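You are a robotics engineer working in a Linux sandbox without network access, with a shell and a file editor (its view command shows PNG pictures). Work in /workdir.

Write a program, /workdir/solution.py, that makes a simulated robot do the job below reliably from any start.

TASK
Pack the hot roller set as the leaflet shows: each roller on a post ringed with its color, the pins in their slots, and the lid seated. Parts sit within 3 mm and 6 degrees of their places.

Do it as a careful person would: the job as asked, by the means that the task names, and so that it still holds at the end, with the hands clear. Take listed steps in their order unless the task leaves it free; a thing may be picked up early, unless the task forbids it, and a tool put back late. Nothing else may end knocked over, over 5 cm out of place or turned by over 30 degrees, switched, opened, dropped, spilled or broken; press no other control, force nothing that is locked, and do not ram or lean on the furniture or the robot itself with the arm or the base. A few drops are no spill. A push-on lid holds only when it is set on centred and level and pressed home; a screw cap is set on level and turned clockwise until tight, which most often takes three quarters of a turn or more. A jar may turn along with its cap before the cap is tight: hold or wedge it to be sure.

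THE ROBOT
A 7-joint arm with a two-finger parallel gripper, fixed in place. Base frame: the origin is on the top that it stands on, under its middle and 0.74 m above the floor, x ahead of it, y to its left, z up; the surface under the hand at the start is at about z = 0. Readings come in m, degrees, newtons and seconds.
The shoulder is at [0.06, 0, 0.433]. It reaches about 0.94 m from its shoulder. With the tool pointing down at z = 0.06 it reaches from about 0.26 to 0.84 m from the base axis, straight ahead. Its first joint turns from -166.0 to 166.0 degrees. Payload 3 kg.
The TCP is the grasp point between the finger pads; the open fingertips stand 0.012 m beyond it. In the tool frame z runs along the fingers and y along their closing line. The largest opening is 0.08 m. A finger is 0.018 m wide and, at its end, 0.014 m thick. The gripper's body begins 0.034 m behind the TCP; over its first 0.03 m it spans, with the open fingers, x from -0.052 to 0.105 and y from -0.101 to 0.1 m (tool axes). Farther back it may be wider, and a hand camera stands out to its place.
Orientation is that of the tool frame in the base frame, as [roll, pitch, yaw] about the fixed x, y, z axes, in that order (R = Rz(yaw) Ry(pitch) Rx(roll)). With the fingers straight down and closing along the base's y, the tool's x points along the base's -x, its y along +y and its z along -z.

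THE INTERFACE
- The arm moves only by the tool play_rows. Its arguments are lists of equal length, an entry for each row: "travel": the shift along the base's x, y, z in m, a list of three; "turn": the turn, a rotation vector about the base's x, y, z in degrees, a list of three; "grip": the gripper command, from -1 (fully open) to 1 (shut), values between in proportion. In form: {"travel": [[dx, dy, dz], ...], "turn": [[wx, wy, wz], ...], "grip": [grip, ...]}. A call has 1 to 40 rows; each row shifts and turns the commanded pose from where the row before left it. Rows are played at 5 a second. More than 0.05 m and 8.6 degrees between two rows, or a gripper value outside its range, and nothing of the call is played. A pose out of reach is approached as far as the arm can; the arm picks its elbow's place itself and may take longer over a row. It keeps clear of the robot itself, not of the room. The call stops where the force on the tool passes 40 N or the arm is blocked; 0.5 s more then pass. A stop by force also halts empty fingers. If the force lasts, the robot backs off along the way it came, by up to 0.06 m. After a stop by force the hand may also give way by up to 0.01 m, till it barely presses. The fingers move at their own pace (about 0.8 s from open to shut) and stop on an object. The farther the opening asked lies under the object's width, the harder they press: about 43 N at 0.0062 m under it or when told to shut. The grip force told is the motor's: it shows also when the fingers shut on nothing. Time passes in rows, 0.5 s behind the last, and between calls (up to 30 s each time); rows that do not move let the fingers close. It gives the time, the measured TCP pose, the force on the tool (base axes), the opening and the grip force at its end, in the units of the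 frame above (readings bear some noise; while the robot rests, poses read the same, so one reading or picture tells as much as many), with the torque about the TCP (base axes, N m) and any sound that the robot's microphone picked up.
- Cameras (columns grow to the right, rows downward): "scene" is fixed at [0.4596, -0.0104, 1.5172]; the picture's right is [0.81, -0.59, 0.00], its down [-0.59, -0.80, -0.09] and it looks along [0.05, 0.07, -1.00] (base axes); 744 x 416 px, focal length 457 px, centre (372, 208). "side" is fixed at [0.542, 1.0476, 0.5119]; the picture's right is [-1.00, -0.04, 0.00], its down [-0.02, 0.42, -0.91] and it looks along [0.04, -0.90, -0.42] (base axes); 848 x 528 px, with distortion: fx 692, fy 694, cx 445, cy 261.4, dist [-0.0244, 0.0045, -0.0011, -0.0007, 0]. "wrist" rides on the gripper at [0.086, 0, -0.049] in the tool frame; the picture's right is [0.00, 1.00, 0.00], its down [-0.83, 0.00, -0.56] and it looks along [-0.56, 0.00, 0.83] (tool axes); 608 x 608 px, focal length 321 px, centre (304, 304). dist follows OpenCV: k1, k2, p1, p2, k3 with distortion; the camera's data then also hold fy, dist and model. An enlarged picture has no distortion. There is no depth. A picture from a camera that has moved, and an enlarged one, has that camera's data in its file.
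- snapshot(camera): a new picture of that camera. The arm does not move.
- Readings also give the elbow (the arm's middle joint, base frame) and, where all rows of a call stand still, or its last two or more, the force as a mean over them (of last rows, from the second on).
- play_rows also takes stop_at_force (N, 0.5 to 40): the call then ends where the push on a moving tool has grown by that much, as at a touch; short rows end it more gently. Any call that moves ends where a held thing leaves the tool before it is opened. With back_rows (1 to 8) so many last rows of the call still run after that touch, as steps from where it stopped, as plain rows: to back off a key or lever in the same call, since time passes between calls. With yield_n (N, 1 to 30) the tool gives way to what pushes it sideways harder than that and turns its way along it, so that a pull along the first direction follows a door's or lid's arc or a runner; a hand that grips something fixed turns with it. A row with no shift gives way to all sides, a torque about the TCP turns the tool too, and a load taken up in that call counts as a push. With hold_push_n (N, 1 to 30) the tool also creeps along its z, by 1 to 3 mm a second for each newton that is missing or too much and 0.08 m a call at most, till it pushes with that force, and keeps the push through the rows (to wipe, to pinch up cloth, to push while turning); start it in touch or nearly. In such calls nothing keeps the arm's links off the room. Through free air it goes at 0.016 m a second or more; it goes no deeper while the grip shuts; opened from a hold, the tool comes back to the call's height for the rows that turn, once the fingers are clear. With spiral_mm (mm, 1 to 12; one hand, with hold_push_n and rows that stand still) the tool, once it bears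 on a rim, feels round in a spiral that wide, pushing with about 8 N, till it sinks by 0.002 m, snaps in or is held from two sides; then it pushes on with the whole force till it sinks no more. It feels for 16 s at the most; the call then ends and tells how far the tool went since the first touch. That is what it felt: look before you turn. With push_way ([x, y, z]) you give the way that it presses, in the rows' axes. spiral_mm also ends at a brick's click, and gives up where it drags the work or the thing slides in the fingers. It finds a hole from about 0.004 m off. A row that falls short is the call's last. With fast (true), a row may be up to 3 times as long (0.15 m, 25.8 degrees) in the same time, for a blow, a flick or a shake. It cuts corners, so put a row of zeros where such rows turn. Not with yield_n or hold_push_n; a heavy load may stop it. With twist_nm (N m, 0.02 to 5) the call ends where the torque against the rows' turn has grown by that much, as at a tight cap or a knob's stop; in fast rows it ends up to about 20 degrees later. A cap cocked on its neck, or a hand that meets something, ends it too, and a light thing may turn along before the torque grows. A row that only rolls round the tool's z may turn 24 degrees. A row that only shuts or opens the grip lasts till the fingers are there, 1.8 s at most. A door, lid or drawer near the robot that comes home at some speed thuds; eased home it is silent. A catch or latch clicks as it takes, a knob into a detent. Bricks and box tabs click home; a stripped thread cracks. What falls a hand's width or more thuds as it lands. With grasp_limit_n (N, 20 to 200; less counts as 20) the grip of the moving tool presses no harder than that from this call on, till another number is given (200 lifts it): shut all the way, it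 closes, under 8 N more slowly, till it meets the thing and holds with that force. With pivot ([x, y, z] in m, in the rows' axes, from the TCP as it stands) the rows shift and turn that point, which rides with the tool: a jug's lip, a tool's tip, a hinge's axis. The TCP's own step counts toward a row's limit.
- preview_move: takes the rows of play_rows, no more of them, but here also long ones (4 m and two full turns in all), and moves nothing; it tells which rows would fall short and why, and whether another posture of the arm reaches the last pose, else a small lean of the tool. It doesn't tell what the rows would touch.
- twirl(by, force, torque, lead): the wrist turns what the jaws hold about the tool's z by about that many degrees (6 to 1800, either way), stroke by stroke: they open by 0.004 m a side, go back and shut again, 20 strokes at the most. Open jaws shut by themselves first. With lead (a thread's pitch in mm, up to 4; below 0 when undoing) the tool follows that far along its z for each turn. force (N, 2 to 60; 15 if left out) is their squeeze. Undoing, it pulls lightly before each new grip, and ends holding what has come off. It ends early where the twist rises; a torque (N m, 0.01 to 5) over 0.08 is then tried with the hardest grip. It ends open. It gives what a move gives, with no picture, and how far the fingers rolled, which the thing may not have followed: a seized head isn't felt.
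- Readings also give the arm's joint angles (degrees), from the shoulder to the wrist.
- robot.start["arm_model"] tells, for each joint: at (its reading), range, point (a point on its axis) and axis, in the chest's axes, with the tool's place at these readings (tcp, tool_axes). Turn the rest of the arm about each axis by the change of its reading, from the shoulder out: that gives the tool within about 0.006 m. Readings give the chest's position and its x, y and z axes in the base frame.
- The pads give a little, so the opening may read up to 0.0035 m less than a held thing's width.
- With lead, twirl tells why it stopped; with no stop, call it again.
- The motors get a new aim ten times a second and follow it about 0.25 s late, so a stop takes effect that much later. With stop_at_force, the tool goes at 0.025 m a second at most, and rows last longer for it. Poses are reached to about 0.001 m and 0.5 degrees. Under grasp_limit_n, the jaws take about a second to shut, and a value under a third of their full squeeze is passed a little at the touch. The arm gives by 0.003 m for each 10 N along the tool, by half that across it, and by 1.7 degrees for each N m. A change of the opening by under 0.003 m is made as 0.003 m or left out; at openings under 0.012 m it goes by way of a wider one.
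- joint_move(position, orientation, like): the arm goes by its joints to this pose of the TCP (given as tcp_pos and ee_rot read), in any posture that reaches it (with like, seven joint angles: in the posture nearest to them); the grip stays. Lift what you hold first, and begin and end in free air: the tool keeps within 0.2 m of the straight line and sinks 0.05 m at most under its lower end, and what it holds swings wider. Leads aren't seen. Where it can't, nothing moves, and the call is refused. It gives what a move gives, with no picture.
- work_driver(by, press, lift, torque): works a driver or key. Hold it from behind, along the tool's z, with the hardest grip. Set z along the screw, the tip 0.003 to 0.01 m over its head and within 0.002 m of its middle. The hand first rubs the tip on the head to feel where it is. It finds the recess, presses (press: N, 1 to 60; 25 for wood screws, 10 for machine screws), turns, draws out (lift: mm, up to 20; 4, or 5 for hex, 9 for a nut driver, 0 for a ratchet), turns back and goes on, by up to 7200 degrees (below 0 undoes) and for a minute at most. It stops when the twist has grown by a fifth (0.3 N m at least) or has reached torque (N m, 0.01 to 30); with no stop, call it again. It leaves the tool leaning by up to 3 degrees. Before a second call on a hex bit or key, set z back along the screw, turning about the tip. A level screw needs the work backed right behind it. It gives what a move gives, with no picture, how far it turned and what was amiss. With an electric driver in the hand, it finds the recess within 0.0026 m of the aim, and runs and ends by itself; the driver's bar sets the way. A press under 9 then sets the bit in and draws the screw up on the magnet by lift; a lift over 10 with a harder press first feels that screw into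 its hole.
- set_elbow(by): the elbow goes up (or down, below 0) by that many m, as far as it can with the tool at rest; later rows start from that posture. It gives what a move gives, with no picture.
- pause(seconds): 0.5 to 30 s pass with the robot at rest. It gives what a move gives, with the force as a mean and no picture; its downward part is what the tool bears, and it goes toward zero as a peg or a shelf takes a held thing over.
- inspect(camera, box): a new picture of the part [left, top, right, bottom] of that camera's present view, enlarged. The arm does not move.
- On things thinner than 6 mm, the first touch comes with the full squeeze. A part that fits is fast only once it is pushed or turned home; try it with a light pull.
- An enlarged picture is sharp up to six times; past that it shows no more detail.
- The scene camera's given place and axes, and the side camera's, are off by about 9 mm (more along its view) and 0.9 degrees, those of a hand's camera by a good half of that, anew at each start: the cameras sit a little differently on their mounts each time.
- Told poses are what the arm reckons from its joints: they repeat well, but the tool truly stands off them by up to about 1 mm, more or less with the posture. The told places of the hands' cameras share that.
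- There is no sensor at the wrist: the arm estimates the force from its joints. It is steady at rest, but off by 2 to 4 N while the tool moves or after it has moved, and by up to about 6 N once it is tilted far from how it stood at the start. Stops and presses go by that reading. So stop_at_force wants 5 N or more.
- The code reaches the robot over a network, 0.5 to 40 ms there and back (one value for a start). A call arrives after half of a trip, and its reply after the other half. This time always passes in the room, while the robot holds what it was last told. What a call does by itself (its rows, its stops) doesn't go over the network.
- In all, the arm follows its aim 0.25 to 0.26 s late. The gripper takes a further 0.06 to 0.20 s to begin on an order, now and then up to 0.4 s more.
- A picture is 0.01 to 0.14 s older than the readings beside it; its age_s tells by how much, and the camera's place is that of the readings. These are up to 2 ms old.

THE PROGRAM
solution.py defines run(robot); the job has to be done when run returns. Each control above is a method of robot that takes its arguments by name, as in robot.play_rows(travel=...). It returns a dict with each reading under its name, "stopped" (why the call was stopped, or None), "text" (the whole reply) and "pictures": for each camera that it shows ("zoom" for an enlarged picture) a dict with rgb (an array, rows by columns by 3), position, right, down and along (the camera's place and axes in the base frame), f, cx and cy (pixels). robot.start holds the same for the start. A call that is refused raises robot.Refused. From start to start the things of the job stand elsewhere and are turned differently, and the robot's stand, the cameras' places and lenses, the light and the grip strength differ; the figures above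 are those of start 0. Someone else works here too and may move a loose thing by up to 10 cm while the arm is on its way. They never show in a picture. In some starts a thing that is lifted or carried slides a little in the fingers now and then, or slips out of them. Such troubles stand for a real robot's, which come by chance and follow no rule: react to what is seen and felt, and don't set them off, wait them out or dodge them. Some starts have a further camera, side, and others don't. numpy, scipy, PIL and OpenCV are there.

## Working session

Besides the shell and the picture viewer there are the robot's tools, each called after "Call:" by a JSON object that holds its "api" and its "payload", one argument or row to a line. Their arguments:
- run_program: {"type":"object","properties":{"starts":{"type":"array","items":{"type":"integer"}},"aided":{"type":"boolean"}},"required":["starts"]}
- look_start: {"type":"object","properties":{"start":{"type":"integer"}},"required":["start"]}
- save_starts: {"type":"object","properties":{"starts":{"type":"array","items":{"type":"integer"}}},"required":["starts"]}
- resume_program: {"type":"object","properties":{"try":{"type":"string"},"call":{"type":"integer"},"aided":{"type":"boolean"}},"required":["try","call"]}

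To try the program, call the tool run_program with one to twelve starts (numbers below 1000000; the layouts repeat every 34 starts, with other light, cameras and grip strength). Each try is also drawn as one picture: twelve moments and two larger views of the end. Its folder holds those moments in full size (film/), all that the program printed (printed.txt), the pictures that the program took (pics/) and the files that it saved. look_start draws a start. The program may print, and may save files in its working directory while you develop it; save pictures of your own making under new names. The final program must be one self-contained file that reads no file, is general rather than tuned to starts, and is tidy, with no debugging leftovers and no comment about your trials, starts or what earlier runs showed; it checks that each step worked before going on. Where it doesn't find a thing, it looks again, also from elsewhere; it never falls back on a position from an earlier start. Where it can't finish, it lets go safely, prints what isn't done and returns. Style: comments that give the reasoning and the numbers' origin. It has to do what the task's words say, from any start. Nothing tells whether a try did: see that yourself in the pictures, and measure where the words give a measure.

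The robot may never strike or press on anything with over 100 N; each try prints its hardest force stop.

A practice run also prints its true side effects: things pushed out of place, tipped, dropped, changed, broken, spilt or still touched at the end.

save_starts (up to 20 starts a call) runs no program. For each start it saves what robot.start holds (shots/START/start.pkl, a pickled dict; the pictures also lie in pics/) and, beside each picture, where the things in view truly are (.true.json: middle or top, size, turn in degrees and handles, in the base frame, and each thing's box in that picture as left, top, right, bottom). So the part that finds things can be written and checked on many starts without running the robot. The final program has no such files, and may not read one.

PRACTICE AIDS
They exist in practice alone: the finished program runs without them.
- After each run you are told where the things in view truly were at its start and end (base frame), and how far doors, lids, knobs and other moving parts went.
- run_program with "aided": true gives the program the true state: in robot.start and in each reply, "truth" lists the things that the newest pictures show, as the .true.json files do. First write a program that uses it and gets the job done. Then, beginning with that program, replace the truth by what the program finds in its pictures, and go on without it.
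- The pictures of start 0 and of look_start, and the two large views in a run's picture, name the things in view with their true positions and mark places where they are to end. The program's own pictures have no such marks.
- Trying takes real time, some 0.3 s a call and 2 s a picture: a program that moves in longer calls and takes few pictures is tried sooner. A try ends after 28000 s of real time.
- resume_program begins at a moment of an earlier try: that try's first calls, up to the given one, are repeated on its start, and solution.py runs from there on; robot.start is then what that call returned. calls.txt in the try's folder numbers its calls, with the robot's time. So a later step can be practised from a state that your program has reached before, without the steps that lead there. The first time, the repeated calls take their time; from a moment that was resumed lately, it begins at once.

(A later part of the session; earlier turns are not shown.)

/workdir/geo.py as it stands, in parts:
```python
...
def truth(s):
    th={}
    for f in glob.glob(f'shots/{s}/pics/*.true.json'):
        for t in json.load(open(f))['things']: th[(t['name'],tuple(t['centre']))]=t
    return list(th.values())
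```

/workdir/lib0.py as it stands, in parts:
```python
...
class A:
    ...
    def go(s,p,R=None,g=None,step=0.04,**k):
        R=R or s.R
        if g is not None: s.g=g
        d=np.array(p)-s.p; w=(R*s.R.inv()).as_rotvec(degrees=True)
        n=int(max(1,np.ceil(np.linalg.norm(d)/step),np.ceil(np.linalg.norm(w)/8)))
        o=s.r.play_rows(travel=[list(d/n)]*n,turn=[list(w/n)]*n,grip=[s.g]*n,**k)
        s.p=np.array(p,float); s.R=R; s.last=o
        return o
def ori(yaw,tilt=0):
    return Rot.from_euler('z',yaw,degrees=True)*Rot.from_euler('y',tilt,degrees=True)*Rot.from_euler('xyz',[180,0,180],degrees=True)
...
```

View /workdir/pics/m.png

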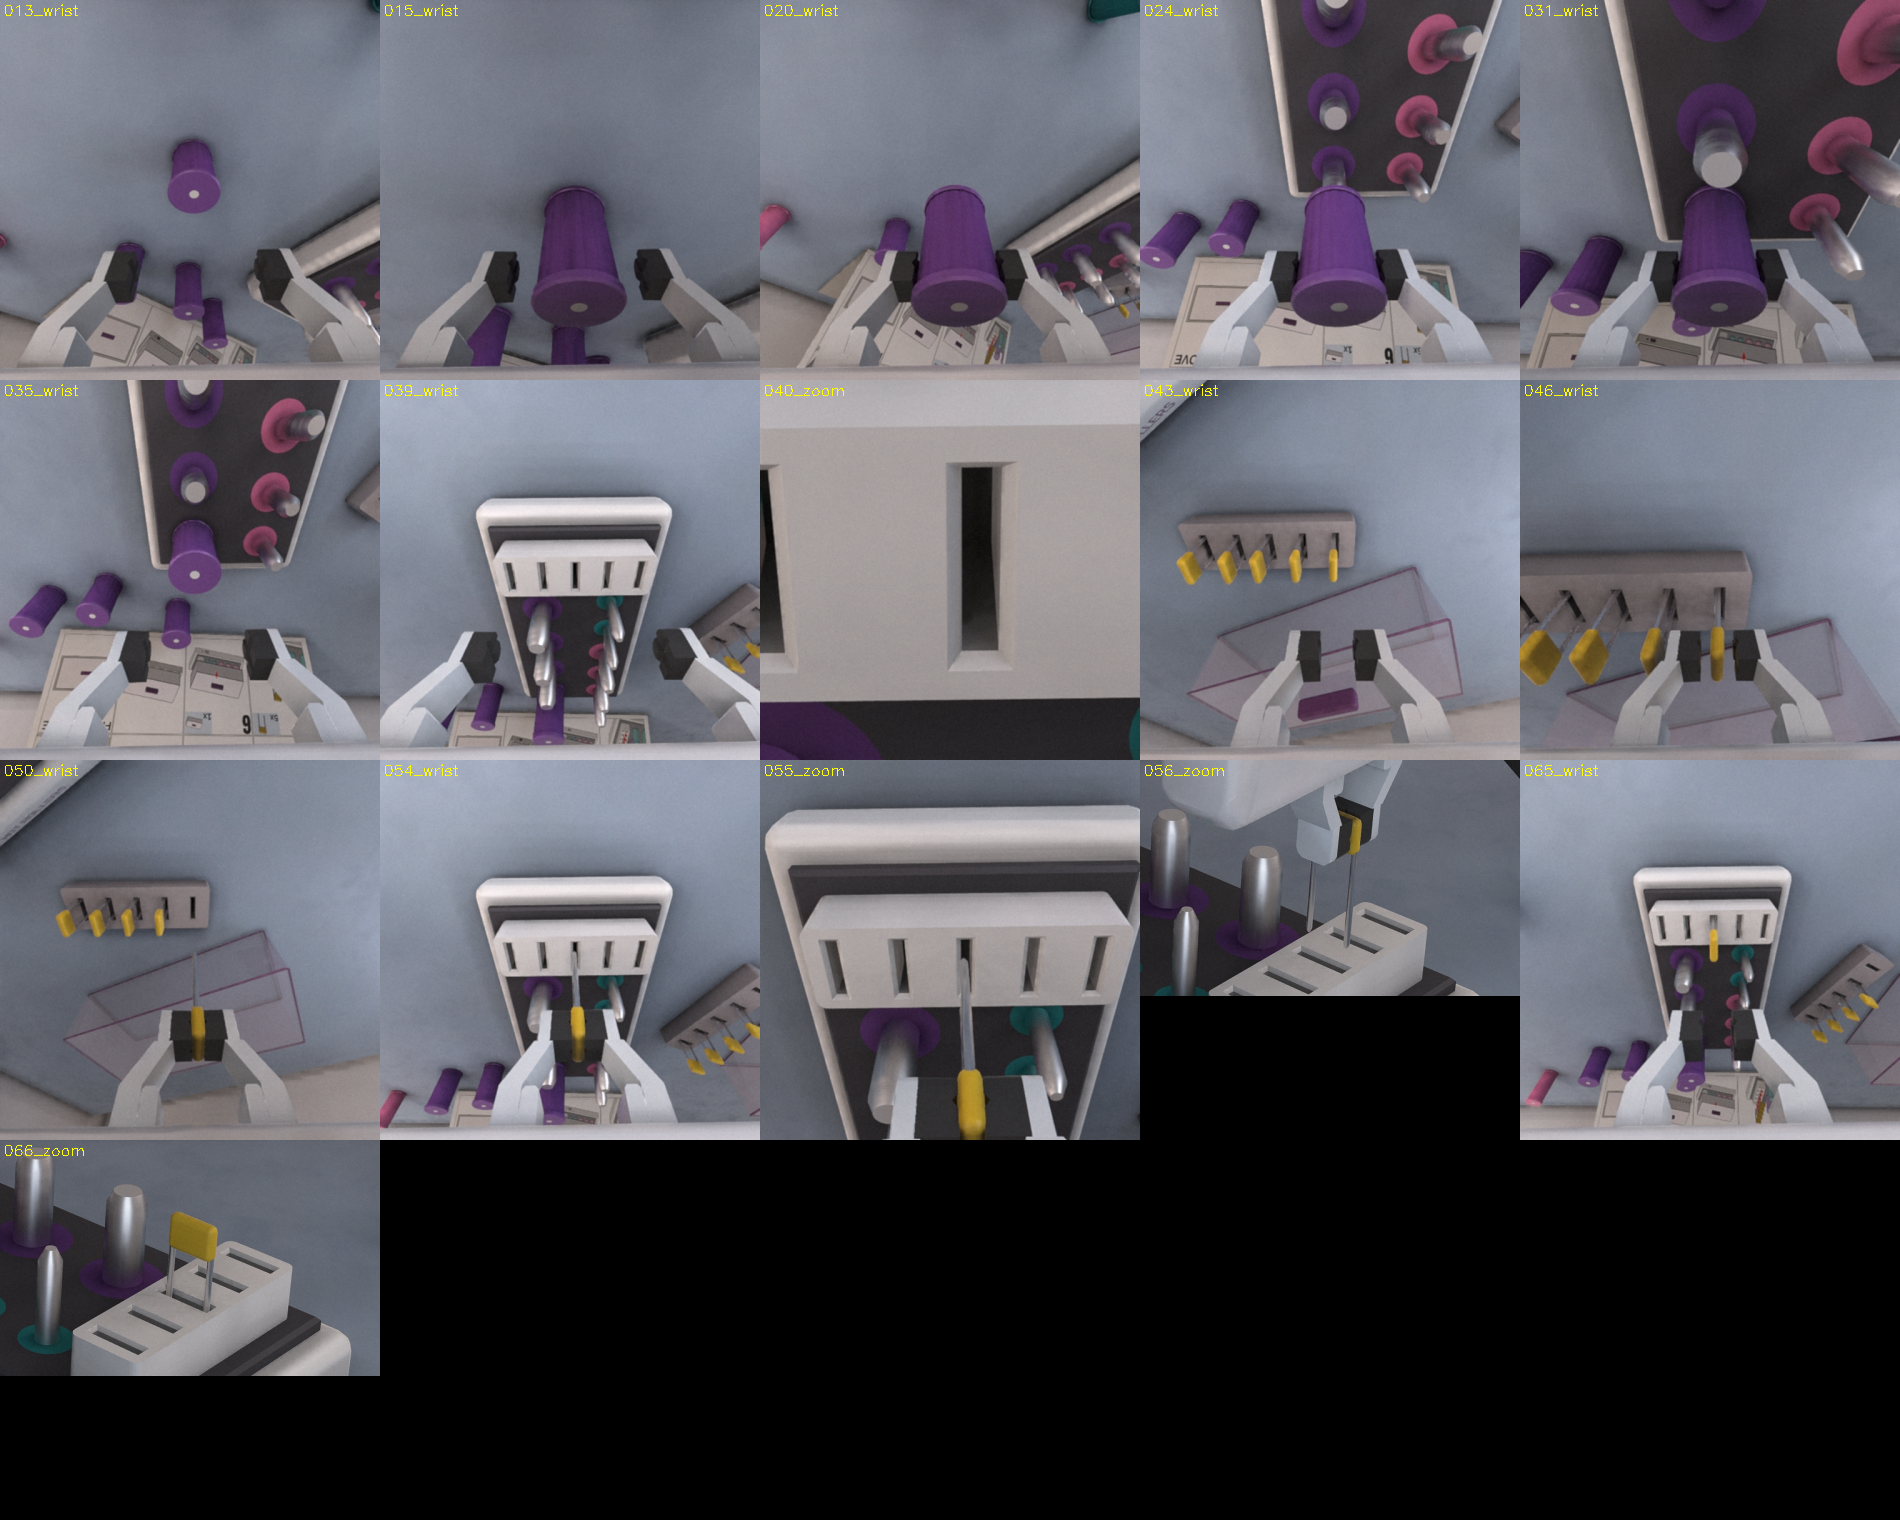

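```bash
cd /workdir; python3 - <<'E'
from geo import *
def sd(P): 
    q=np.abs(P-[-0.02,0.045])-[0.18,0.185]; return np.linalg.norm(np.maximum(q,0),axis=-1)+np.minimum(q.max(-1),0)
out=[]
for s in range(34):
    H=[t for t in truth(s) if 'heater' in t['name']][0]
    a=np.radians(H['yaw']); M=np.array([[np.cos(a),np.sin(a)],[-np.sin(a),np.cos(a)]])
    C=np.array([[x,y] for x in np.linspace(-.145,.145,100) for y in np.linspace(-.072,.072,50)])@M+H['centre'][:2]
    out.append((round(float(sd(C).min()),3),s))
print(sorted(out)[:10])
E
cat lib0.py > solution.py; cat >> solution.py <<'E'
def run(robot):
    a=A(robot)
    def rest(n=2,**k): return robot.play_rows(travel=[[0,0,0]]*n,turn=[[0,0,0]]*n,grip=[a.g]*n,**k)
    def pol(r,az,z): return [0.06+r*np.cos(np.radians(az)),r*np.sin(np.radians(az)),z]
    az0=np.degrees(np.arctan2(a.p[1],a.p[0]-0.06))
    a.go([a.p[0],a.p[1],0.38]); a.go(pol(0.31,az0,0.38),ori(az0,8))
    azs=[-90,-45,0,45,90]
    if az0>0: azs=azs[::-1]
    cur=az0
    for az in azs:
        for t in np.linspace(cur,az,int(abs(az-cur)/25)+2)[1:]: o=a.go(pol(0.31,t,0.38),ori(t,8))
        cur=az; o=rest(1); print(o['tcp_pos'],o['ee_rot'],o['joint angles'],o['elbow'],o['stopped']); robot.snapshot(camera='wrist')
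E
```

```text
[(0.002, 14), (0.013, 19), (0.014, 6), (0.019, 26), (0.029, 28), (0.03, 2), (0.036, 20), (0.048, 23), (0.053, 22), (0.063, 7)]
```

Call:
{"api": "run_program", "payload": {
  "starts": [1,2,3,6,9,11,14,19,24,26,27,33]
}}

```text
start 1: the program ran to its end; ended at 20 s after 21 calls; force stops 0; side effects: none; picture: runs/006_start1/film.png
truly, at the start (base frame, m): roller heater middle [0.173, 0.376, 0.046], turned -16.0 degrees; jumbo roller middle [0.216, -0.134, 0.031], turned 1.0 degrees; jumbo roller middle [0.407, 0.306, 0.031], turned -171.0 degrees; jumbo roller middle [0.288, 0.002, 0.031], turned 146.0 degrees; jumbo roller middle [0.433, -0.062, 0.031], turned 144.0 degrees; large roller middle [0.19, 0.107, 0.031], turned 39.0 degrees; large roller middle [0.35, 0.09, 0.031], turned -168.0 degrees; large roller middle [0.434, 0.388, 0.031], turned 4.0 degrees; small roller middle [0.302, 0.143, 0.031], turned -113.0 degrees; small roller middle [0.376, 0.16, 0.031], turned -26.0 degrees; roller pin middle [0.279, 0.545, 0.035], turned -75.0 degrees; roller pin middle [0.308, 0.553, 0.035], turned -75.0 degrees; roller pin middle [0.337, 0.561, 0.035], turned -75.0 degrees; roller pin middle [0.363, 0.568, 0.035], turned -75.0 degrees; roller pin middle [0.392, 0.576, 0.035], turned -75.0 degrees; roller lid middle [0.333, 0.721, 0.051], turned -171.0 degrees
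truly, at the end (base frame, m): roller heater middle [0.173, 0.376, 0.046], turned -16.0 degrees; jumbo roller middle [0.216, -0.134, 0.031], turned 1.0 degrees; jumbo roller middle [0.407, 0.306, 0.031], turned -171.0 degrees; jumbo roller middle [0.288, 0.002, 0.031], turned 146.0 degrees; jumbo roller middle [0.433, -0.062, 0.031], turned 144.0 degrees; large roller middle [0.19, 0.107, 0.031], turned 39.0 degrees; large roller middle [0.35, 0.09, 0.031], turned -168.0 degrees; large roller middle [0.434, 0.388, 0.031], turned 4.0 degrees; small roller middle [0.302, 0.143, 0.031], turned -113.0 degrees; small roller middle [0.376, 0.16, 0.031], turned -26.0 degrees; roller pin middle [0.279, 0.545, 0.035], turned -75.0 degrees; roller pin middle [0.308, 0.553, 0.035], turned -75.0 degrees; roller pin middle [0.337, 0.561, 0.035], turned -75.0 degrees; roller pin middle [0.363, 0.568, 0.035], turned -75.0 degrees; roller pin middle [0.392, 0.576, 0.035], turned -75.0 degrees; roller lid middle [0.333, 0.721, 0.051], turned -171.0 degrees
[0.0592, 0.3095, 0.3798] [179.8, -7.9, -90.0] [105.2, -36.5, -15.1, 158.4, -9.0, 65.3, 8.0] [0.1129, -0.114, 0.7342] None
[0.2789, 0.2185, 0.3804] [180.0, -8.0, -134.9] [76.9, -40.9, -31.2, 157.7, -20.1, 68.4, 17.6] [0.0669, -0.1588, 0.7179] None
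[0.3694, -0.0005, 0.3799] [-179.9, -8.2, -180.0] [46.3, -48.0, -44.2, 156.6, -30.6, 73.6, 27.2] [-0.0339, -0.181, 0.688] None
[0.2788, -0.2193, 0.3798] [-179.8, -8.1, 135.2] [12.3, -57.3, -53.0, 155.3, -39.6, 80.5, 35.8] [-0.1601, -0.1148, 0.646] None
[0.0593, -0.3101, 0.38] [-179.9, -7.9, 90.0] [-24.4, -67.9, -58.2, 154.1, -47.1, 88.6, 43.2] [-0.2209, 0.0501, 0.592] None

start 2: the program ran to its end; ended at 21 s after 23 calls; force stops 0; side effects: none; picture: runs/006_start2/film.png
truly, at the start (base frame, m): roller heater middle [0.272, 0.189, 0.046], turned -94.0 degrees; jumbo roller middle [0.167, -0.252, 0.031], turned -147.0 degrees; jumbo roller middle [0.33, -0.335, 0.031], turned 145.0 degrees; jumbo roller middle [0.354, -0.047, 0.031], turned -169.0 degrees; jumbo roller middle [0.449, 0.071, 0.031], turned -179.0 degrees; large roller middle [0.371, -0.139, 0.031], turned 111.0 degrees; large roller middle [0.446, -0.022, 0.031], turned -68.0 degrees; large roller middle [0.127, 0.247, 0.031], turned -125.0 degrees; small roller middle [0.435, -0.169, 0.031], turned 90.0 degrees; small roller middle [0.485, -0.232, 0.031], turned 112.0 degrees; roller pin middle [0.289, 0.426, 0.035], turned -97.0 degrees; roller pin middle [0.319, 0.422, 0.035], turned -97.0 degrees; roller pin middle [0.349, 0.419, 0.035], turned -97.0 degrees; roller pin middle [0.375, 0.416, 0.035], turned -97.0 degrees; roller pin middle [0.405, 0.412, 0.035], turned -97.0 degrees; roller lid middle [0.401, 0.639, 0.051], turned 125.0 degrees
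truly, at the end (base frame, m): roller heater middle [0.272, 0.189, 0.046], turned -94.0 degrees; jumbo roller middle [0.167, -0.252, 0.031], turned -147.0 degrees; jumbo roller middle [0.33, -0.335, 0.031], turned 145.0 degrees; jumbo roller middle [0.354, -0.047, 0.031], turned -169.0 degrees; jumbo roller middle [0.449, 0.071, 0.031], turned -179.0 degrees; large roller middle [0.371, -0.139, 0.031], turned 111.0 degrees; large roller middle [0.446, -0.022, 0.031], turned -68.0 degrees; large roller middle [0.127, 0.247, 0.031], turned -125.0 degrees; small roller middle [0.435, -0.169, 0.031], turned 90.0 degrees; small roller middle [0.485, -0.232, 0.031], turned 112.0 degrees; roller pin middle [0.289, 0.426, 0.035], turned -97.0 degrees; roller pin middle [0.319, 0.422, 0.035], turned -97.0 degrees; roller pin middle [0.349, 0.419, 0.035], turned -97.0 degrees; roller pin middle [0.375, 0.416, 0.035], turned -97.0 degrees; roller pin middle [0.405, 0.412, 0.035], turned -97.0 degrees; roller lid middle [0.401, 0.639, 0.051], turned 125.0 degrees
[0.0603, 0.3095, 0.38] [-179.8, -8.0, -90.0] [72.7, -36.8, 17.1, 158.3, 10.3, 65.6, -9.1] [-0.0012, -0.1129, 0.7331] None
[0.2804, 0.2191, 0.3801] [-179.8, -8.2, -134.9] [43.7, -34.9, 1.2, 158.2, 0.5, 64.9, -0.7] [-0.023, -0.0772, 0.7389] None
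[0.3705, -0.0002, 0.3797] [-180.0, -7.9, -179.9] [15.9, -36.4, -15.8, 158.3, -9.7, 65.4, 8.3] [-0.0529, -0.055, 0.7349] None
[0.2796, -0.2193, 0.3798] [-179.9, -8.2, 135.3] [-11.9, -40.7, -32.2, 157.5, -20.7, 68.6, 18.1] [-0.099, -0.0109, 0.7178] None
[0.0607, -0.3096, 0.38] [-179.9, -7.8, 90.1] [-58.8, -40.6, -30.3, 157.9, -19.7, 67.9, 17.4] [-0.0539, 0.1081, 0.7188] None

start 3: the program ran to its end; ended at 20 s after 21 calls; force stops 0; side effects: none; picture: runs/006_start3/film.png
truly, at the start (base frame, m): roller heater middle [0.393, 0.244, 0.046], turned 83.0 degrees; jumbo roller middle [0.21, -0.202, 0.031], turned -71.0 degrees; jumbo roller middle [0.252, 0.339, 0.031], turned 156.0 degrees; jumbo roller middle [0.191, 0.266, 0.031], turned 5.0 degrees; jumbo roller middle [0.193, -0.015, 0.031], turned 131.0 degrees; large roller middle [0.271, 0.005, 0.031], turned -131.0 degrees; large roller middle [0.334, -0.09, 0.031], turned -42.0 degrees; large roller middle [0.382, -0.022, 0.031], turned -171.0 degrees; small roller middle [0.14, 0.347, 0.031], turned -140.0 degrees; small roller middle [0.273, -0.108, 0.031], turned 6.0 degrees; roller pin middle [0.31, 0.464, 0.035], turned -87.0 degrees; roller pin middle [0.34, 0.466, 0.035], turned -87.0 degrees; roller pin middle [0.37, 0.467, 0.035], turned -87.0 degrees; roller pin middle [0.397, 0.469, 0.035], turned -87.0 degrees; roller pin middle [0.427, 0.471, 0.035], turned -87.0 degrees; roller lid middle [0.313, 0.712, 0.051], turned -70.0 degrees
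truly, at the end (base frame, m): roller heater middle [0.393, 0.244, 0.046], turned 83.0 degrees; jumbo roller middle [0.21, -0.202, 0.031], turned -71.0 degrees; jumbo roller middle [0.252, 0.339, 0.031], turned 156.0 degrees; jumbo roller middle [0.191, 0.266, 0.031], turned 5.0 degrees; jumbo roller middle [0.193, -0.015, 0.031], turned 131.0 degrees; large roller middle [0.271, 0.005, 0.031], turned -131.0 degrees; large roller middle [0.334, -0.09, 0.031], turned -42.0 degrees; large roller middle [0.382, -0.022, 0.031], turned -171.0 degrees; small roller middle [0.14, 0.347, 0.031], turned -140.0 degrees; small roller middle [0.273, -0.108, 0.031], turned 6.0 degrees; roller pin middle [0.31, 0.464, 0.035], turned -87.0 degrees; roller pin middle [0.34, 0.466, 0.035], turned -87.0 degrees; roller pin middle [0.37, 0.467, 0.035], turned -87.0 degrees; roller pin middle [0.397, 0.469, 0.035], turned -87.0 degrees; roller pin middle [0.427, 0.471, 0.035], turned -87.0 degrees; roller lid middle [0.313, 0.712, 0.051], turned -70.0 degrees
[0.0604, 0.3096, 0.3795] [179.8, -7.9, -89.9] [94.4, -35.4, -4.5, 158.6, -2.6, 64.7, 2.1] [0.075, -0.1151, 0.738] None
[0.2799, 0.2184, 0.3798] [179.9, -8.1, -135.0] [66.6, -37.5, -21.5, 158.1, -13.2, 66.3, 11.5] [0.036, -0.1329, 0.7298] None
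[0.3704, -0.0007, 0.3799] [179.9, -8.0, -179.9] [36.6, -42.5, -35.7, 157.3, -23.3, 69.5, 20.4] [-0.043, -0.1371, 0.711] None
[0.2798, -0.2193, 0.3798] [-179.8, -8.2, 135.0] [5.0, -50.4, -47.2, 156.1, -33.3, 75.3, 29.9] [-0.1421, -0.078, 0.6781] None
[0.0603, -0.3102, 0.3798] [179.8, -7.9, 90.3] [-59.1, -40.2, -30.3, 157.7, -19.2, 67.8, 16.7] [-0.0529, 0.107, 0.7202] None

start 6: the program ran to its end; ended at 21 s after 22 calls; force stops 0; side effects: none; picture: runs/006_start6/film.png
truly, at the start (base frame, m): roller heater middle [0.138, 0.317, 0.046], turned 177.0 degrees; jumbo roller middle [0.317, 0.015, 0.031], turned 82.0 degrees; jumbo roller middle [0.372, 0.1, 0.031], turned -146.0 degrees; jumbo roller middle [0.495, 0.054, 0.031], turned 14.0 degrees; jumbo roller middle [0.189, 0.165, 0.031], turned -27.0 degrees; large roller middle [0.568, -0.004, 0.031], turned -118.0 degrees; large roller middle [0.482, -0.18, 0.031], turned -93.0 degrees; large roller middle [0.257, -0.093, 0.031], turned 47.0 degrees; small roller middle [0.442, 0.225, 0.031], turned -124.0 degrees; small roller middle [0.368, 0.337, 0.031], turned 128.0 degrees; roller pin middle [0.107, 0.493, 0.035], turned -112.0 degrees; roller pin middle [0.135, 0.482, 0.035], turned -112.0 degrees; roller pin middle [0.162, 0.471, 0.035], turned -112.0 degrees; roller pin middle [0.187, 0.461, 0.035], turned -112.0 degrees; roller pin middle [0.215, 0.45, 0.035], turned -112.0 degrees; roller lid middle [0.401, 0.747, 0.051], turned -92.0 degrees
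truly, at the end (base frame, m): roller heater middle [0.138, 0.317, 0.046], turned 177.0 degrees; jumbo roller middle [0.317, 0.015, 0.031], turned 82.0 degrees; jumbo roller middle [0.372, 0.1, 0.031], turned -146.0 degrees; jumbo roller middle [0.495, 0.054, 0.031], turned 14.0 degrees; jumbo roller middle [0.189, 0.165, 0.031], turned -27.0 degrees; large roller middle [0.568, -0.004, 0.031], turned -118.0 degrees; large roller middle [0.482, -0.18, 0.031], turned -93.0 degrees; large roller middle [0.257, -0.093, 0.031], turned 47.0 degrees; small roller middle [0.442, 0.225, 0.031], turned -124.0 degrees; small roller middle [0.368, 0.337, 0.031], turned 128.0 degrees; roller pin middle [0.107, 0.493, 0.035], turned -112.0 degrees; roller pin middle [0.135, 0.482, 0.035], turned -112.0 degrees; roller pin middle [0.162, 0.471, 0.035], turned -112.0 degrees; roller pin middle [0.187, 0.461, 0.035], turned -112.0 degrees; roller pin middle [0.215, 0.45, 0.035], turned -112.0 degrees; roller lid middle [0.401, 0.747, 0.051], turned -92.0 degrees
[0.0599, 0.3093, 0.38] [-179.9, -7.8, -90.0] [75.1, -36.6, 14.8, 158.5, 9.1, 65.3, -7.9] [0.0079, -0.115, 0.734] None
[0.2788, 0.2184, 0.3802] [179.9, -7.8, -135.1] [45.9, -35.5, -1.0, 158.6, -0.6, 64.6, 0.5] [-0.0201, -0.084, 0.738] None
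[0.3695, -0.0003, 0.3799] [-180.0, -7.9, 180.0] [18.9, -37.1, -18.7, 158.3, -11.6, 65.8, 10.1] [-0.0528, -0.0668, 0.732] None
[0.2792, -0.219, 0.3804] [-180.0, -8.3, 134.9] [-10.6, -41.4, -33.5, 157.3, -21.5, 69.1, 19.2] [-0.1028, -0.0162, 0.7159] None
[0.0597, -0.3096, 0.3796] [179.7, -7.9, 90.1] [-57.0, -41.2, -32.5, 157.8, -20.8, 68.3, 18.2] [-0.062, 0.107, 0.7169] None

start 9: the program ran to its end; ended at 21 s after 24 calls; force stops 0; side effects: none; picture: runs/006_start9/film.png
truly, at the start (base frame, m): roller heater middle [0.379, 0.023, 0.046], turned -51.0 degrees; jumbo roller middle [0.774, -0.263, 0.031], turned -73.0 degrees; jumbo roller middle [0.726, -0.049, 0.031], turned -106.0 degrees; jumbo roller middle [0.733, -0.162, 0.031], turned 174.0 degrees; jumbo roller middle [0.505, -0.171, 0.031], turned 131.0 degrees; large roller middle [0.573, -0.133, 0.031], turned 170.0 degrees; large roller middle [0.543, -0.385, 0.031], turned 78.0 degrees; large roller middle [0.527, 0.115, 0.031], turned -138.0 degrees; small roller middle [0.574, 0.038, 0.031], turned -6.0 degrees; small roller middle [0.458, 0.152, 0.031], turned -11.0 degrees; roller pin middle [0.223, 0.219, 0.035], turned -30.0 degrees; roller pin middle [0.238, 0.245, 0.035], turned -30.0 degrees; roller pin middle [0.253, 0.271, 0.035], turned -30.0 degrees; roller pin middle [0.266, 0.294, 0.035], turned -30.0 degrees; roller pin middle [0.281, 0.32, 0.035], turned -30.0 degrees; roller lid middle [0.078, 0.424, 0.051], turned 141.0 degrees
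truly, at the end (base frame, m): roller heater middle [0.379, 0.023, 0.046], turned -51.0 degrees; jumbo roller middle [0.774, -0.263, 0.031], turned -73.0 degrees; jumbo roller middle [0.726, -0.049, 0.031], turned -106.0 degrees; jumbo roller middle [0.733, -0.162, 0.031], turned 174.0 degrees; jumbo roller middle [0.505, -0.171, 0.031], turned 131.0 degrees; large roller middle [0.573, -0.133, 0.031], turned 170.0 degrees; large roller middle [0.543, -0.385, 0.031], turned 78.0 degrees; large roller middle [0.527, 0.115, 0.031], turned -138.0 degrees; small roller middle [0.574, 0.038, 0.031], turned -6.0 degrees; small roller middle [0.458, 0.152, 0.031], turned -11.0 degrees; roller pin middle [0.223, 0.219, 0.035], turned -30.0 degrees; roller pin middle [0.238, 0.245, 0.035], turned -30.0 degrees; roller pin middle [0.253, 0.271, 0.035], turned -30.0 degrees; roller pin middle [0.266, 0.294, 0.035], turned -30.0 degrees; roller pin middle [0.281, 0.32, 0.035], turned -30.0 degrees; roller lid middle [0.078, 0.424, 0.051], turned 141.0 degrees
[0.0596, 0.3099, 0.38] [179.8, -8.0, -90.1] [61.2, -39.5, 28.2, 157.8, 18.1, 67.6, -15.7] [-0.0441, -0.108, 0.723] None
[0.2788, 0.2195, 0.3801] [179.8, -8.1, -135.1] [32.6, -35.9, 12.2, 158.3, 7.6, 65.3, -6.5] [-0.0499, -0.0499, 0.7361] None
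[0.3701, 0.0002, 0.3799] [179.8, -8.2, 180.0] [4.5, -35.2, -4.5, 158.3, -2.5, 65.0, 2.2] [-0.0539, -0.0159, 0.739] None
[0.2791, -0.2195, 0.3796] [179.8, -8.0, 134.9] [-23.0, -37.6, -21.8, 158.1, -13.3, 66.2, 11.7] [-0.0731, 0.0231, 0.7303] None
[0.0596, -0.31, 0.3798] [-179.9, -8.3, 89.9] [-59.0, -40.0, -30.3, 157.6, -19.3, 68.2, 17.1] [-0.052, 0.106, 0.7211] None

start 11: the program ran to its end; ended at 20 s after 21 calls; force stops 0; side effects: none; picture: runs/006_start11/film.png
truly, at the start (base frame, m): roller heater middle [0.178, -0.348, 0.046], turned -162.0 degrees; jumbo roller middle [0.284, -0.784, 0.031], turned 73.0 degrees; jumbo roller middle [0.392, -0.65, 0.031], turned -79.0 degrees; jumbo roller middle [0.502, -0.661, 0.031], turned -131.0 degrees; jumbo roller middle [0.176, -0.652, 0.031], turned 176.0 degrees; large roller middle [0.171, -0.514, 0.031], turned 130.0 degrees; large roller middle [0.292, -0.524, 0.031], turned -97.0 degrees; large roller middle [0.454, -0.366, 0.031], turned 127.0 degrees; small roller middle [0.451, -0.461, 0.031], turned -41.0 degrees; small roller middle [0.349, -0.529, 0.031], turned -38.0 degrees; roller pin middle [0.168, -0.13, 0.035], turned -92.0 degrees; roller pin middle [0.198, -0.131, 0.035], turned -92.0 degrees; roller pin middle [0.228, -0.132, 0.035], turned -92.0 degrees; roller pin middle [0.255, -0.132, 0.035], turned -92.0 degrees; roller pin middle [0.285, -0.133, 0.035], turned -92.0 degrees; roller lid middle [0.38, 0.111, 0.051], turned -50.0 degrees
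truly, at the end (base frame, m): roller heater middle [0.178, -0.348, 0.046], turned -162.0 degrees; jumbo roller middle [0.284, -0.784, 0.031], turned 73.0 degrees; jumbo roller middle [0.392, -0.65, 0.031], turned -79.0 degrees; jumbo roller middle [0.502, -0.661, 0.031], turned -131.0 degrees; jumbo roller middle [0.176, -0.652, 0.031], turned 176.0 degrees; large roller middle [0.171, -0.514, 0.031], turned 130.0 degrees; large roller middle [0.292, -0.524, 0.031], turned -97.0 degrees; large roller middle [0.454, -0.366, 0.031], turned 127.0 degrees; small roller middle [0.451, -0.461, 0.031], turned -41.0 degrees; small roller middle [0.349, -0.529, 0.031], turned -38.0 degrees; roller pin middle [0.168, -0.13, 0.035], turned -92.0 degrees; roller pin middle [0.198, -0.131, 0.035], turned -92.0 degrees; roller pin middle [0.228, -0.132, 0.035], turned -92.0 degrees; roller pin middle [0.255, -0.132, 0.035], turned -92.0 degrees; roller pin middle [0.285, -0.133, 0.035], turned -92.0 degrees; roller lid middle [0.38, 0.111, 0.051], turned -50.0 degrees
[0.0597, -0.3099, 0.3797] [-179.9, -7.9, 89.8] [-107.2, -36.7, 17.0, 158.3, 10.3, 65.6, -8.9] [0.12, 0.1129, 0.7341] None
[0.279, -0.2188, 0.3799] [-179.8, -8.2, 134.7] [-78.3, -41.1, 32.6, 157.5, 20.8, 68.7, -18.1] [0.072, 0.1609, 0.717] None
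[0.3695, 0.0001, 0.38] [-179.9, -7.9, 179.8] [-47.4, -49.1, 45.3, 156.6, 31.6, 74.0, -28.0] [-0.0329, 0.188, 0.6842] None
[0.2788, 0.2189, 0.3795] [-179.9, -8.2, -135.2] [6.1, -43.6, 37.8, 157.2, 24.8, 70.4, -21.8] [-0.1151, 0.0318, 0.707] None
[0.0598, 0.3101, 0.3799] [180.0, -8.0, -90.2] [45.7, -46.7, 42.6, 156.8, 29.1, 72.4, -25.7] [-0.112, -0.0961, 0.6941] None

start 14: the program ran to its end; ended at 22 s after 23 calls; force stops 0; side effects: none; picture: runs/006_start14/film.png
truly, at the start (base frame, m): roller heater middle [0.317, 0.146, 0.046], turned -10.0 degrees; jumbo roller middle [0.28, -0.1, 0.031], turned 106.0 degrees; jumbo roller middle [0.211, -0.358, 0.031], turned -108.0 degrees; jumbo roller middle [0.354, -0.215, 0.031], turned -86.0 degrees; jumbo roller middle [0.388, -0.324, 0.031], turned -130.0 degrees; large roller middle [0.213, -0.006, 0.031], turned -110.0 degrees; large roller middle [0.189, -0.18, 0.031], turned 164.0 degrees; large roller middle [0.247, -0.172, 0.031], turned -16.0 degrees; small roller middle [0.336, -0.088, 0.031], turned 106.0 degrees; small roller middle [0.416, -0.124, 0.031], turned 125.0 degrees; roller pin middle [0.233, 0.322, 0.035], turned -102.0 degrees; roller pin middle [0.262, 0.316, 0.035], turned -102.0 degrees; roller pin middle [0.292, 0.31, 0.035], turned -102.0 degrees; roller pin middle [0.318, 0.305, 0.035], turned -102.0 degrees; roller pin middle [0.347, 0.299, 0.035], turned -102.0 degrees; roller lid middle [0.325, 0.535, 0.051], turned -105.0 degrees
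truly, at the end (base frame, m): roller heater middle [0.317, 0.146, 0.046], turned -10.0 degrees; jumbo roller middle [0.28, -0.1, 0.031], turned 106.0 degrees; jumbo roller middle [0.211, -0.358, 0.031], turned -108.0 degrees; jumbo roller middle [0.354, -0.215, 0.031], turned -86.0 degrees; jumbo roller middle [0.388, -0.324, 0.031], turned -130.0 degrees; large roller middle [0.213, -0.006, 0.031], turned -110.0 degrees; large roller middle [0.189, -0.18, 0.031], turned 164.0 degrees; large roller middle [0.247, -0.172, 0.031], turned -16.0 degrees; small roller middle [0.336, -0.088, 0.031], turned 106.0 degrees; small roller middle [0.416, -0.124, 0.031], turned 125.0 degrees; roller pin middle [0.233, 0.322, 0.035], turned -102.0 degrees; roller pin middle [0.262, 0.316, 0.035], turned -102.0 degrees; roller pin middle [0.292, 0.31, 0.035], turned -102.0 degrees; roller pin middle [0.318, 0.305, 0.035], turned -102.0 degrees; roller pin middle [0.347, 0.299, 0.035], turned -102.0 degrees; roller lid middle [0.325, 0.535, 0.051], turned -105.0 degrees
[0.0601, 0.3092, 0.3799] [179.8, -7.8, -90.2] [65.5, -38.5, 24.0, 158.2, 15.3, 66.6, -13.2] [-0.028, -0.112, 0.7269] None
[0.2793, 0.2188, 0.3798] [179.9, -8.2, -135.1] [37.9, -35.3, 6.9, 158.3, 4.3, 65.1, -3.8] [-0.038, -0.063, 0.7379] None
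[0.3698, -0.0006, 0.3799] [179.8, -8.0, 179.9] [9.4, -35.7, -9.5, 158.4, -5.6, 65.0, 4.9] [-0.054, -0.0331, 0.7371] None
[0.2789, -0.2193, 0.3803] [180.0, -8.1, 135.0] [-18.7, -38.7, -25.9, 157.9, -16.2, 67.1, 14.2] [-0.0839, 0.0109, 0.726] None
[0.06, -0.31, 0.38] [179.8, -8.0, 90.1] [-56.9, -41.1, -32.4, 157.6, -20.7, 68.5, 18.2] [-0.062, 0.1061, 0.7169] None

start 19: the program ran to its end; ended at 22 s after 24 calls; force stops 0; side effects: none; picture: runs/006_start19/film.png
truly, at the start (base frame, m): roller heater middle [0.252, 0.258, 0.046], turned -93.0 degrees; jumbo roller middle [0.32, -0.084, 0.031], turned 129.0 degrees; jumbo roller middle [0.084, 0.36, 0.031], turned -131.0 degrees; jumbo roller middle [0.455, 0.202, 0.031], turned -157.0 degrees; jumbo roller middle [0.209, -0.179, 0.031], turned 157.0 degrees; large roller middle [0.216, 0.048, 0.031], turned -121.0 degrees; large roller middle [0.412, 0.058, 0.031], turned -86.0 degrees; large roller middle [0.424, -0.049, 0.031], turned -168.0 degrees; small roller middle [0.391, 0.382, 0.031], turned 177.0 degrees; small roller middle [0.379, -0.102, 0.031], turned -11.0 degrees; roller pin middle [0.272, 0.506, 0.035], turned -97.0 degrees; roller pin middle [0.302, 0.502, 0.035], turned -97.0 degrees; roller pin middle [0.331, 0.498, 0.035], turned -97.0 degrees; roller pin middle [0.358, 0.495, 0.035], turned -97.0 degrees; roller pin middle [0.388, 0.491, 0.035], turned -97.0 degrees; roller lid middle [0.296, 0.678, 0.051], turned 10.0 degrees
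truly, at the end (base frame, m): roller heater middle [0.252, 0.258, 0.046], turned -93.0 degrees; jumbo roller middle [0.32, -0.084, 0.031], turned 129.0 degrees; jumbo roller middle [0.084, 0.36, 0.031], turned -131.0 degrees; jumbo roller middle [0.455, 0.202, 0.031], turned -157.0 degrees; jumbo roller middle [0.209, -0.179, 0.031], turned 157.0 degrees; large roller middle [0.216, 0.048, 0.031], turned -121.0 degrees; large roller middle [0.412, 0.058, 0.031], turned -86.0 degrees; large roller middle [0.424, -0.049, 0.031], turned -168.0 degrees; small roller middle [0.391, 0.382, 0.031], turned 177.0 degrees; small roller middle [0.379, -0.102, 0.031], turned -11.0 degrees; roller pin middle [0.272, 0.506, 0.035], turned -97.0 degrees; roller pin middle [0.302, 0.502, 0.035], turned -97.0 degrees; roller pin middle [0.331, 0.498, 0.035], turned -97.0 degrees; roller pin middle [0.358, 0.495, 0.035], turned -97.0 degrees; roller pin middle [0.388, 0.491, 0.035], turned -97.0 degrees; roller lid middle [0.296, 0.678, 0.051], turned 10.0 degrees
[0.0598, 0.3093, 0.3804] [-180.0, -7.9, -90.0] [60.0, -40.1, 29.4, 157.9, 18.7, 67.8, -16.5] [-0.049, -0.109, 0.721] None
[0.279, 0.219, 0.3799] [-179.9, -8.1, -135.0] [31.4, -36.1, 13.5, 158.3, 8.1, 65.4, -7.1] [-0.0541, -0.047, 0.736] None
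[0.3701, -0.0008, 0.3798] [179.8, -8.1, -179.9] [3.4, -35.2, -3.6, 158.4, -2.0, 64.8, 1.5] [-0.054, -0.012, 0.739] None
[0.2789, -0.2193, 0.3797] [-179.9, -8.3, 134.8] [-25.1, -37.0, -19.7, 158.0, -12.1, 66.2, 10.8] [-0.068, 0.0291, 0.732] None
[0.0598, -0.31, 0.3798] [-179.9, -8.3, 90.1] [-56.9, -40.8, -32.2, 157.4, -20.7, 68.7, 18.2] [-0.061, 0.105, 0.7182] None

start 24: the program ran to its end; ended at 20 s after 22 calls; force stops 0; side effects: none; picture: runs/006_start24/film.png
truly, at the start (base frame, m): roller heater middle [0.402, -0.003, 0.046], turned -121.0 degrees; jumbo roller middle [0.752, -0.316, 0.031], turned -66.0 degrees; jumbo roller middle [0.749, -0.165, 0.031], turned -60.0 degrees; jumbo roller middle [0.817, -0.276, 0.031], turned 158.0 degrees; jumbo roller middle [0.588, -0.172, 0.031], turned -115.0 degrees; large roller middle [0.683, -0.032, 0.031], turned -130.0 degrees; large roller middle [0.615, -0.081, 0.031], turned 116.0 degrees; large roller middle [0.502, -0.143, 0.031], turned 60.0 degrees; small roller middle [0.837, -0.166, 0.031], turned -175.0 degrees; small roller middle [0.563, -0.336, 0.031], turned -158.0 degrees; roller pin middle [0.215, 0.058, 0.035], turned -17.0 degrees; roller pin middle [0.224, 0.087, 0.035], turned -17.0 degrees; roller pin middle [0.233, 0.115, 0.035], turned -17.0 degrees; roller pin middle [0.241, 0.141, 0.035], turned -17.0 degrees; roller pin middle [0.25, 0.169, 0.035], turned -17.0 degrees; roller lid middle [0.311, 0.427, 0.051], turned 32.0 degrees
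truly, at the end (base frame, m): roller heater middle [0.402, -0.003, 0.046], turned -121.0 degrees; jumbo roller middle [0.752, -0.316, 0.031], turned -66.0 degrees; jumbo roller middle [0.749, -0.165, 0.031], turned -60.0 degrees; jumbo roller middle [0.817, -0.276, 0.031], turned 158.0 degrees; jumbo roller middle [0.588, -0.172, 0.031], turned -115.0 degrees; large roller middle [0.683, -0.032, 0.031], turned -130.0 degrees; large roller middle [0.615, -0.081, 0.031], turned 116.0 degrees; large roller middle [0.502, -0.143, 0.031], turned 60.0 degrees; small roller middle [0.837, -0.166, 0.031], turned -175.0 degrees; small roller middle [0.563, -0.336, 0.031], turned -158.0 degrees; roller pin middle [0.215, 0.058, 0.035], turned -17.0 degrees; roller pin middle [0.224, 0.087, 0.035], turned -17.0 degrees; roller pin middle [0.233, 0.115, 0.035], turned -17.0 degrees; roller pin middle [0.241, 0.141, 0.035], turned -17.0 degrees; roller pin middle [0.25, 0.169, 0.035], turned -17.0 degrees; roller lid middle [0.311, 0.427, 0.051], turned 32.0 degrees
[0.0607, -0.3099, 0.3796] [-179.9, -8.2, 90.1] [-78.4, -35.7, -11.3, 158.3, -6.9, 65.3, 6.1] [0.0202, 0.113, 0.7371] None
[0.28, -0.219, 0.3797] [179.8, -8.0, 134.9] [-50.4, -35.2, 5.4, 158.4, 3.4, 64.8, -2.8] [-0.0069, 0.094, 0.7389] None
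[0.3701, -0.0001, 0.3799] [-180.0, -7.9, 180.0] [-22.6, -37.8, 22.2, 158.1, 13.8, 66.3, -12.2] [-0.051, 0.0801, 0.7301] None
[0.2797, 0.2191, 0.3799] [179.8, -8.2, -135.3] [6.7, -43.0, 37.0, 157.2, 24.4, 70.1, -21.4] [-0.1121, 0.03, 0.7091] None
[0.06, 0.3097, 0.3797] [179.9, -7.8, -90.1] [45.6, -47.0, 42.6, 157.0, 29.3, 72.4, -26.0] [-0.113, -0.0971, 0.693] None

start 26: the program ran to its end; ended at 20 s after 22 calls; force stops 0; side effects: none; picture: runs/006_start26/film.png
truly, at the start (base frame, m): roller heater middle [0.336, -0.056, 0.046], turned 41.0 degrees; jumbo roller middle [0.7, -0.218, 0.031], turned -121.0 degrees; jumbo roller middle [0.687, -0.089, 0.031], turned 65.0 degrees; jumbo roller middle [0.87, -0.192, 0.031], turned 135.0 degrees; jumbo roller middle [0.826, -0.136, 0.031], turned -130.0 degrees; large roller middle [0.523, -0.052, 0.031], turned 159.0 degrees; large roller middle [0.43, -0.164, 0.031], turned -143.0 degrees; large roller middle [0.547, -0.134, 0.031], turned 107.0 degrees; small roller middle [0.468, -0.241, 0.031], turned -122.0 degrees; small roller middle [0.61, -0.406, 0.031], turned 15.0 degrees; roller pin middle [0.229, 0.039, 0.035], turned -22.0 degrees; roller pin middle [0.24, 0.067, 0.035], turned -22.0 degrees; roller pin middle [0.252, 0.094, 0.035], turned -22.0 degrees; roller pin middle [0.262, 0.119, 0.035], turned -22.0 degrees; roller pin middle [0.273, 0.147, 0.035], turned -22.0 degrees; roller lid middle [0.252, 0.384, 0.051], turned -126.0 degrees
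truly, at the end (base frame, m): roller heater middle [0.336, -0.056, 0.046], turned 41.0 degrees; jumbo roller middle [0.7, -0.218, 0.031], turned -121.0 degrees; jumbo roller middle [0.687, -0.089, 0.031], turned 65.0 degrees; jumbo roller middle [0.87, -0.192, 0.031], turned 135.0 degrees; jumbo roller middle [0.826, -0.136, 0.031], turned -130.0 degrees; large roller middle [0.523, -0.052, 0.031], turned 159.0 degrees; large roller middle [0.43, -0.164, 0.031], turned -143.0 degrees; large roller middle [0.547, -0.134, 0.031], turned 107.0 degrees; small roller middle [0.468, -0.241, 0.031], turned -122.0 degrees; small roller middle [0.61, -0.406, 0.031], turned 15.0 degrees; roller pin middle [0.229, 0.039, 0.035], turned -22.0 degrees; roller pin middle [0.24, 0.067, 0.035], turned -22.0 degrees; roller pin middle [0.252, 0.094, 0.035], turned -22.0 degrees; roller pin middle [0.262, 0.119, 0.035], turned -22.0 degrees; roller pin middle [0.273, 0.147, 0.035], turned -22.0 degrees; roller lid middle [0.252, 0.384, 0.051], turned -126.0 degrees
[0.0603, -0.3097, 0.38] [-179.8, -8.1, 90.0] [-82.9, -35.4, -6.9, 158.4, -4.3, 65.0, 3.8] [0.036, 0.114, 0.7381] None
[0.2796, -0.2196, 0.3799] [179.9, -8.1, 134.6] [-54.6, -35.4, 9.4, 158.2, 5.8, 65.1, -4.7] [0.0029, 0.103, 0.7381] None
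[0.3703, 0.0, 0.38] [180.0, -7.9, 179.9] [-26.4, -38.8, 26.0, 158.0, 16.3, 66.9, -14.3] [-0.0501, 0.095, 0.726] None
[0.2795, 0.2193, 0.3802] [179.9, -8.1, -135.1] [6.0, -43.5, 37.7, 157.1, 24.9, 70.4, -22.1] [-0.115, 0.0321, 0.7069] None
[0.0605, 0.3098, 0.3804] [-180.0, -7.9, -90.2] [45.7, -46.9, 42.5, 156.9, 29.0, 72.4, -25.8] [-0.1119, -0.0958, 0.693] None

start 27: the program ran to its end; ended at 20 s after 21 calls; force stops 0; side effects: none; picture: runs/006_start27/film.png
truly, at the start (base frame, m): roller heater middle [0.295, 0.427, 0.046], turned -172.0 degrees; jumbo roller middle [0.21, 0.129, 0.031], turned -139.0 degrees; jumbo roller middle [0.359, 0.254, 0.031], turned 84.0 degrees; jumbo roller middle [0.514, -0.047, 0.031], turned -62.0 degrees; jumbo roller middle [0.357, 0.181, 0.031], turned 90.0 degrees; large roller middle [0.352, -0.033, 0.031], turned -59.0 degrees; large roller middle [0.456, 0.16, 0.031], turned -89.0 degrees; large roller middle [0.418, 0.029, 0.031], turned 23.0 degrees; small roller middle [0.095, 0.31, 0.031], turned -166.0 degrees; small roller middle [0.446, 0.252, 0.031], turned 86.0 degrees; roller pin middle [0.289, 0.581, 0.035], turned -78.0 degrees; roller pin middle [0.318, 0.587, 0.035], turned -78.0 degrees; roller pin middle [0.348, 0.593, 0.035], turned -78.0 degrees; roller pin middle [0.374, 0.598, 0.035], turned -78.0 degrees; roller pin middle [0.403, 0.604, 0.035], turned -78.0 degrees; roller lid middle [0.386, 0.784, 0.051], turned 149.0 degrees
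truly, at the end (base frame, m): roller heater middle [0.295, 0.427, 0.046], turned -172.0 degrees; jumbo roller middle [0.21, 0.129, 0.031], turned -139.0 degrees; jumbo roller middle [0.359, 0.254, 0.031], turned 84.0 degrees; jumbo roller middle [0.514, -0.047, 0.031], turned -62.0 degrees; jumbo roller middle [0.357, 0.181, 0.031], turned 90.0 degrees; large roller middle [0.352, -0.033, 0.031], turned -59.0 degrees; large roller middle [0.456, 0.16, 0.031], turned -89.0 degrees; large roller middle [0.418, 0.029, 0.031], turned 23.0 degrees; small roller middle [0.095, 0.31, 0.031], turned -166.0 degrees; small roller middle [0.446, 0.252, 0.031], turned 86.0 degrees; roller pin middle [0.289, 0.581, 0.035], turned -78.0 degrees; roller pin middle [0.318, 0.587, 0.035], turned -78.0 degrees; roller pin middle [0.348, 0.593, 0.035], turned -78.0 degrees; roller pin middle [0.374, 0.598, 0.035], turned -78.0 degrees; roller pin middle [0.403, 0.604, 0.035], turned -78.0 degrees; roller lid middle [0.386, 0.784, 0.051], turned 149.0 degrees
[0.0599, 0.31, 0.3799] [179.8, -7.9, -89.8] [92.5, -35.3, -2.6, 158.6, -1.4, 64.6, 1.1] [0.0691, -0.1149, 0.739] None
[0.2792, 0.2187, 0.3801] [-180.0, -7.8, -135.0] [65.1, -37.5, -19.9, 158.4, -12.4, 65.8, 10.8] [0.0299, -0.1301, 0.7309] None
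[0.3697, -0.0003, 0.3794] [-180.0, -7.8, 180.0] [35.8, -42.4, -35.0, 157.7, -23.0, 69.0, 20.2] [-0.0449, -0.1339, 0.712] None
[0.2787, -0.2193, 0.3797] [-179.9, -8.0, 134.9] [4.3, -50.3, -46.8, 156.4, -33.1, 75.0, 29.6] [-0.142, -0.0751, 0.678] None
[0.0595, -0.3103, 0.3797] [-180.0, -8.0, 90.0] [-38.0, -52.4, -49.1, 156.0, -35.2, 76.5, 31.6] [-0.1499, 0.0851, 0.668] None

start 33: the program ran to its end; ended at 21 s after 23 calls; force stops 0; side effects: none; picture: runs/006_start33/film.png
truly, at the start (base frame, m): roller heater middle [0.514, 0.26, 0.046], turned -33.0 degrees; jumbo roller middle [0.31, 0.201, 0.031], turned -56.0 degrees; jumbo roller middle [0.382, -0.081, 0.031], turned 71.0 degrees; jumbo roller middle [0.461, 0.024, 0.031], turned -155.0 degrees; jumbo roller middle [0.284, 0.003, 0.031], turned -58.0 degrees; large roller middle [0.612, 0.024, 0.031], turned 121.0 degrees; large roller middle [0.503, -0.156, 0.031], turned 143.0 degrees; large roller middle [0.263, 0.143, 0.031], turned -52.0 degrees; small roller middle [0.719, 0.152, 0.031], turned -7.0 degrees; small roller middle [0.477, -0.084, 0.031], turned 93.0 degrees; roller pin middle [0.673, 0.377, 0.035], turned -143.0 degrees; roller pin middle [0.691, 0.353, 0.035], turned -143.0 degrees; roller pin middle [0.709, 0.329, 0.035], turned -143.0 degrees; roller pin middle [0.724, 0.307, 0.035], turned -143.0 degrees; roller pin middle [0.742, 0.283, 0.035], turned -143.0 degrees; roller lid middle [0.766, 0.514, 0.051], turned -29.0 degrees
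truly, at the end (base frame, m): roller heater middle [0.514, 0.26, 0.046], turned -33.0 degrees; jumbo roller middle [0.31, 0.201, 0.031], turned -56.0 degrees; jumbo roller middle [0.382, -0.081, 0.031], turned 71.0 degrees; jumbo roller middle [0.461, 0.024, 0.031], turned -155.0 degrees; jumbo roller middle [0.284, 0.003, 0.031], turned -58.0 degrees; large roller middle [0.612, 0.024, 0.031], turned 121.0 degrees; large roller middle [0.503, -0.156, 0.031], turned 143.0 degrees; large roller middle [0.263, 0.143, 0.031], turned -52.0 degrees; small roller middle [0.719, 0.152, 0.031], turned -7.0 degrees; small roller middle [0.477, -0.084, 0.031], turned 93.0 degrees; roller pin middle [0.673, 0.377, 0.035], turned -143.0 degrees; roller pin middle [0.691, 0.353, 0.035], turned -143.0 degrees; roller pin middle [0.709, 0.329, 0.035], turned -143.0 degrees; roller pin middle [0.724, 0.307, 0.035], turned -143.0 degrees; roller pin middle [0.742, 0.283, 0.035], turned -143.0 degrees; roller lid middle [0.766, 0.514, 0.051], turned -29.0 degrees
[0.06, -0.3098, 0.3799] [-179.9, -8.3, 89.9] [-58.1, -40.4, -31.1, 157.5, -19.8, 68.4, 17.6] [-0.0561, 0.1059, 0.7198] None
[0.2791, -0.2191, 0.3803] [179.8, -8.1, 135.2] [-29.6, -36.4, -15.3, 158.2, -9.2, 65.6, 7.9] [-0.058, 0.0421, 0.735] None
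[0.3698, 0.0002, 0.38] [180.0, -7.9, -180.0] [-1.7, -35.3, 1.7, 158.5, 1.0, 64.7, -0.8] [-0.055, 0.006, 0.7387] None
[0.279, 0.2194, 0.38] [-179.8, -8.0, -135.3] [26.5, -36.9, 18.4, 158.2, 11.2, 65.8, -9.4] [-0.0651, -0.0331, 0.733] None
[0.0596, 0.3103, 0.3798] [179.9, -7.8, -90.0] [56.2, -41.5, 33.0, 157.7, 21.5, 68.5, -18.9] [-0.0651, -0.1059, 0.7159] None
```

```bash
cd /workdir; ls runs
```

```text
003_start0
004_start0
005_start0
006_start1
006_start11
006_start14
006_start19
006_start2
006_start24
006_start26
006_start27
006_start3
006_start33
006_start6
006_start9
```

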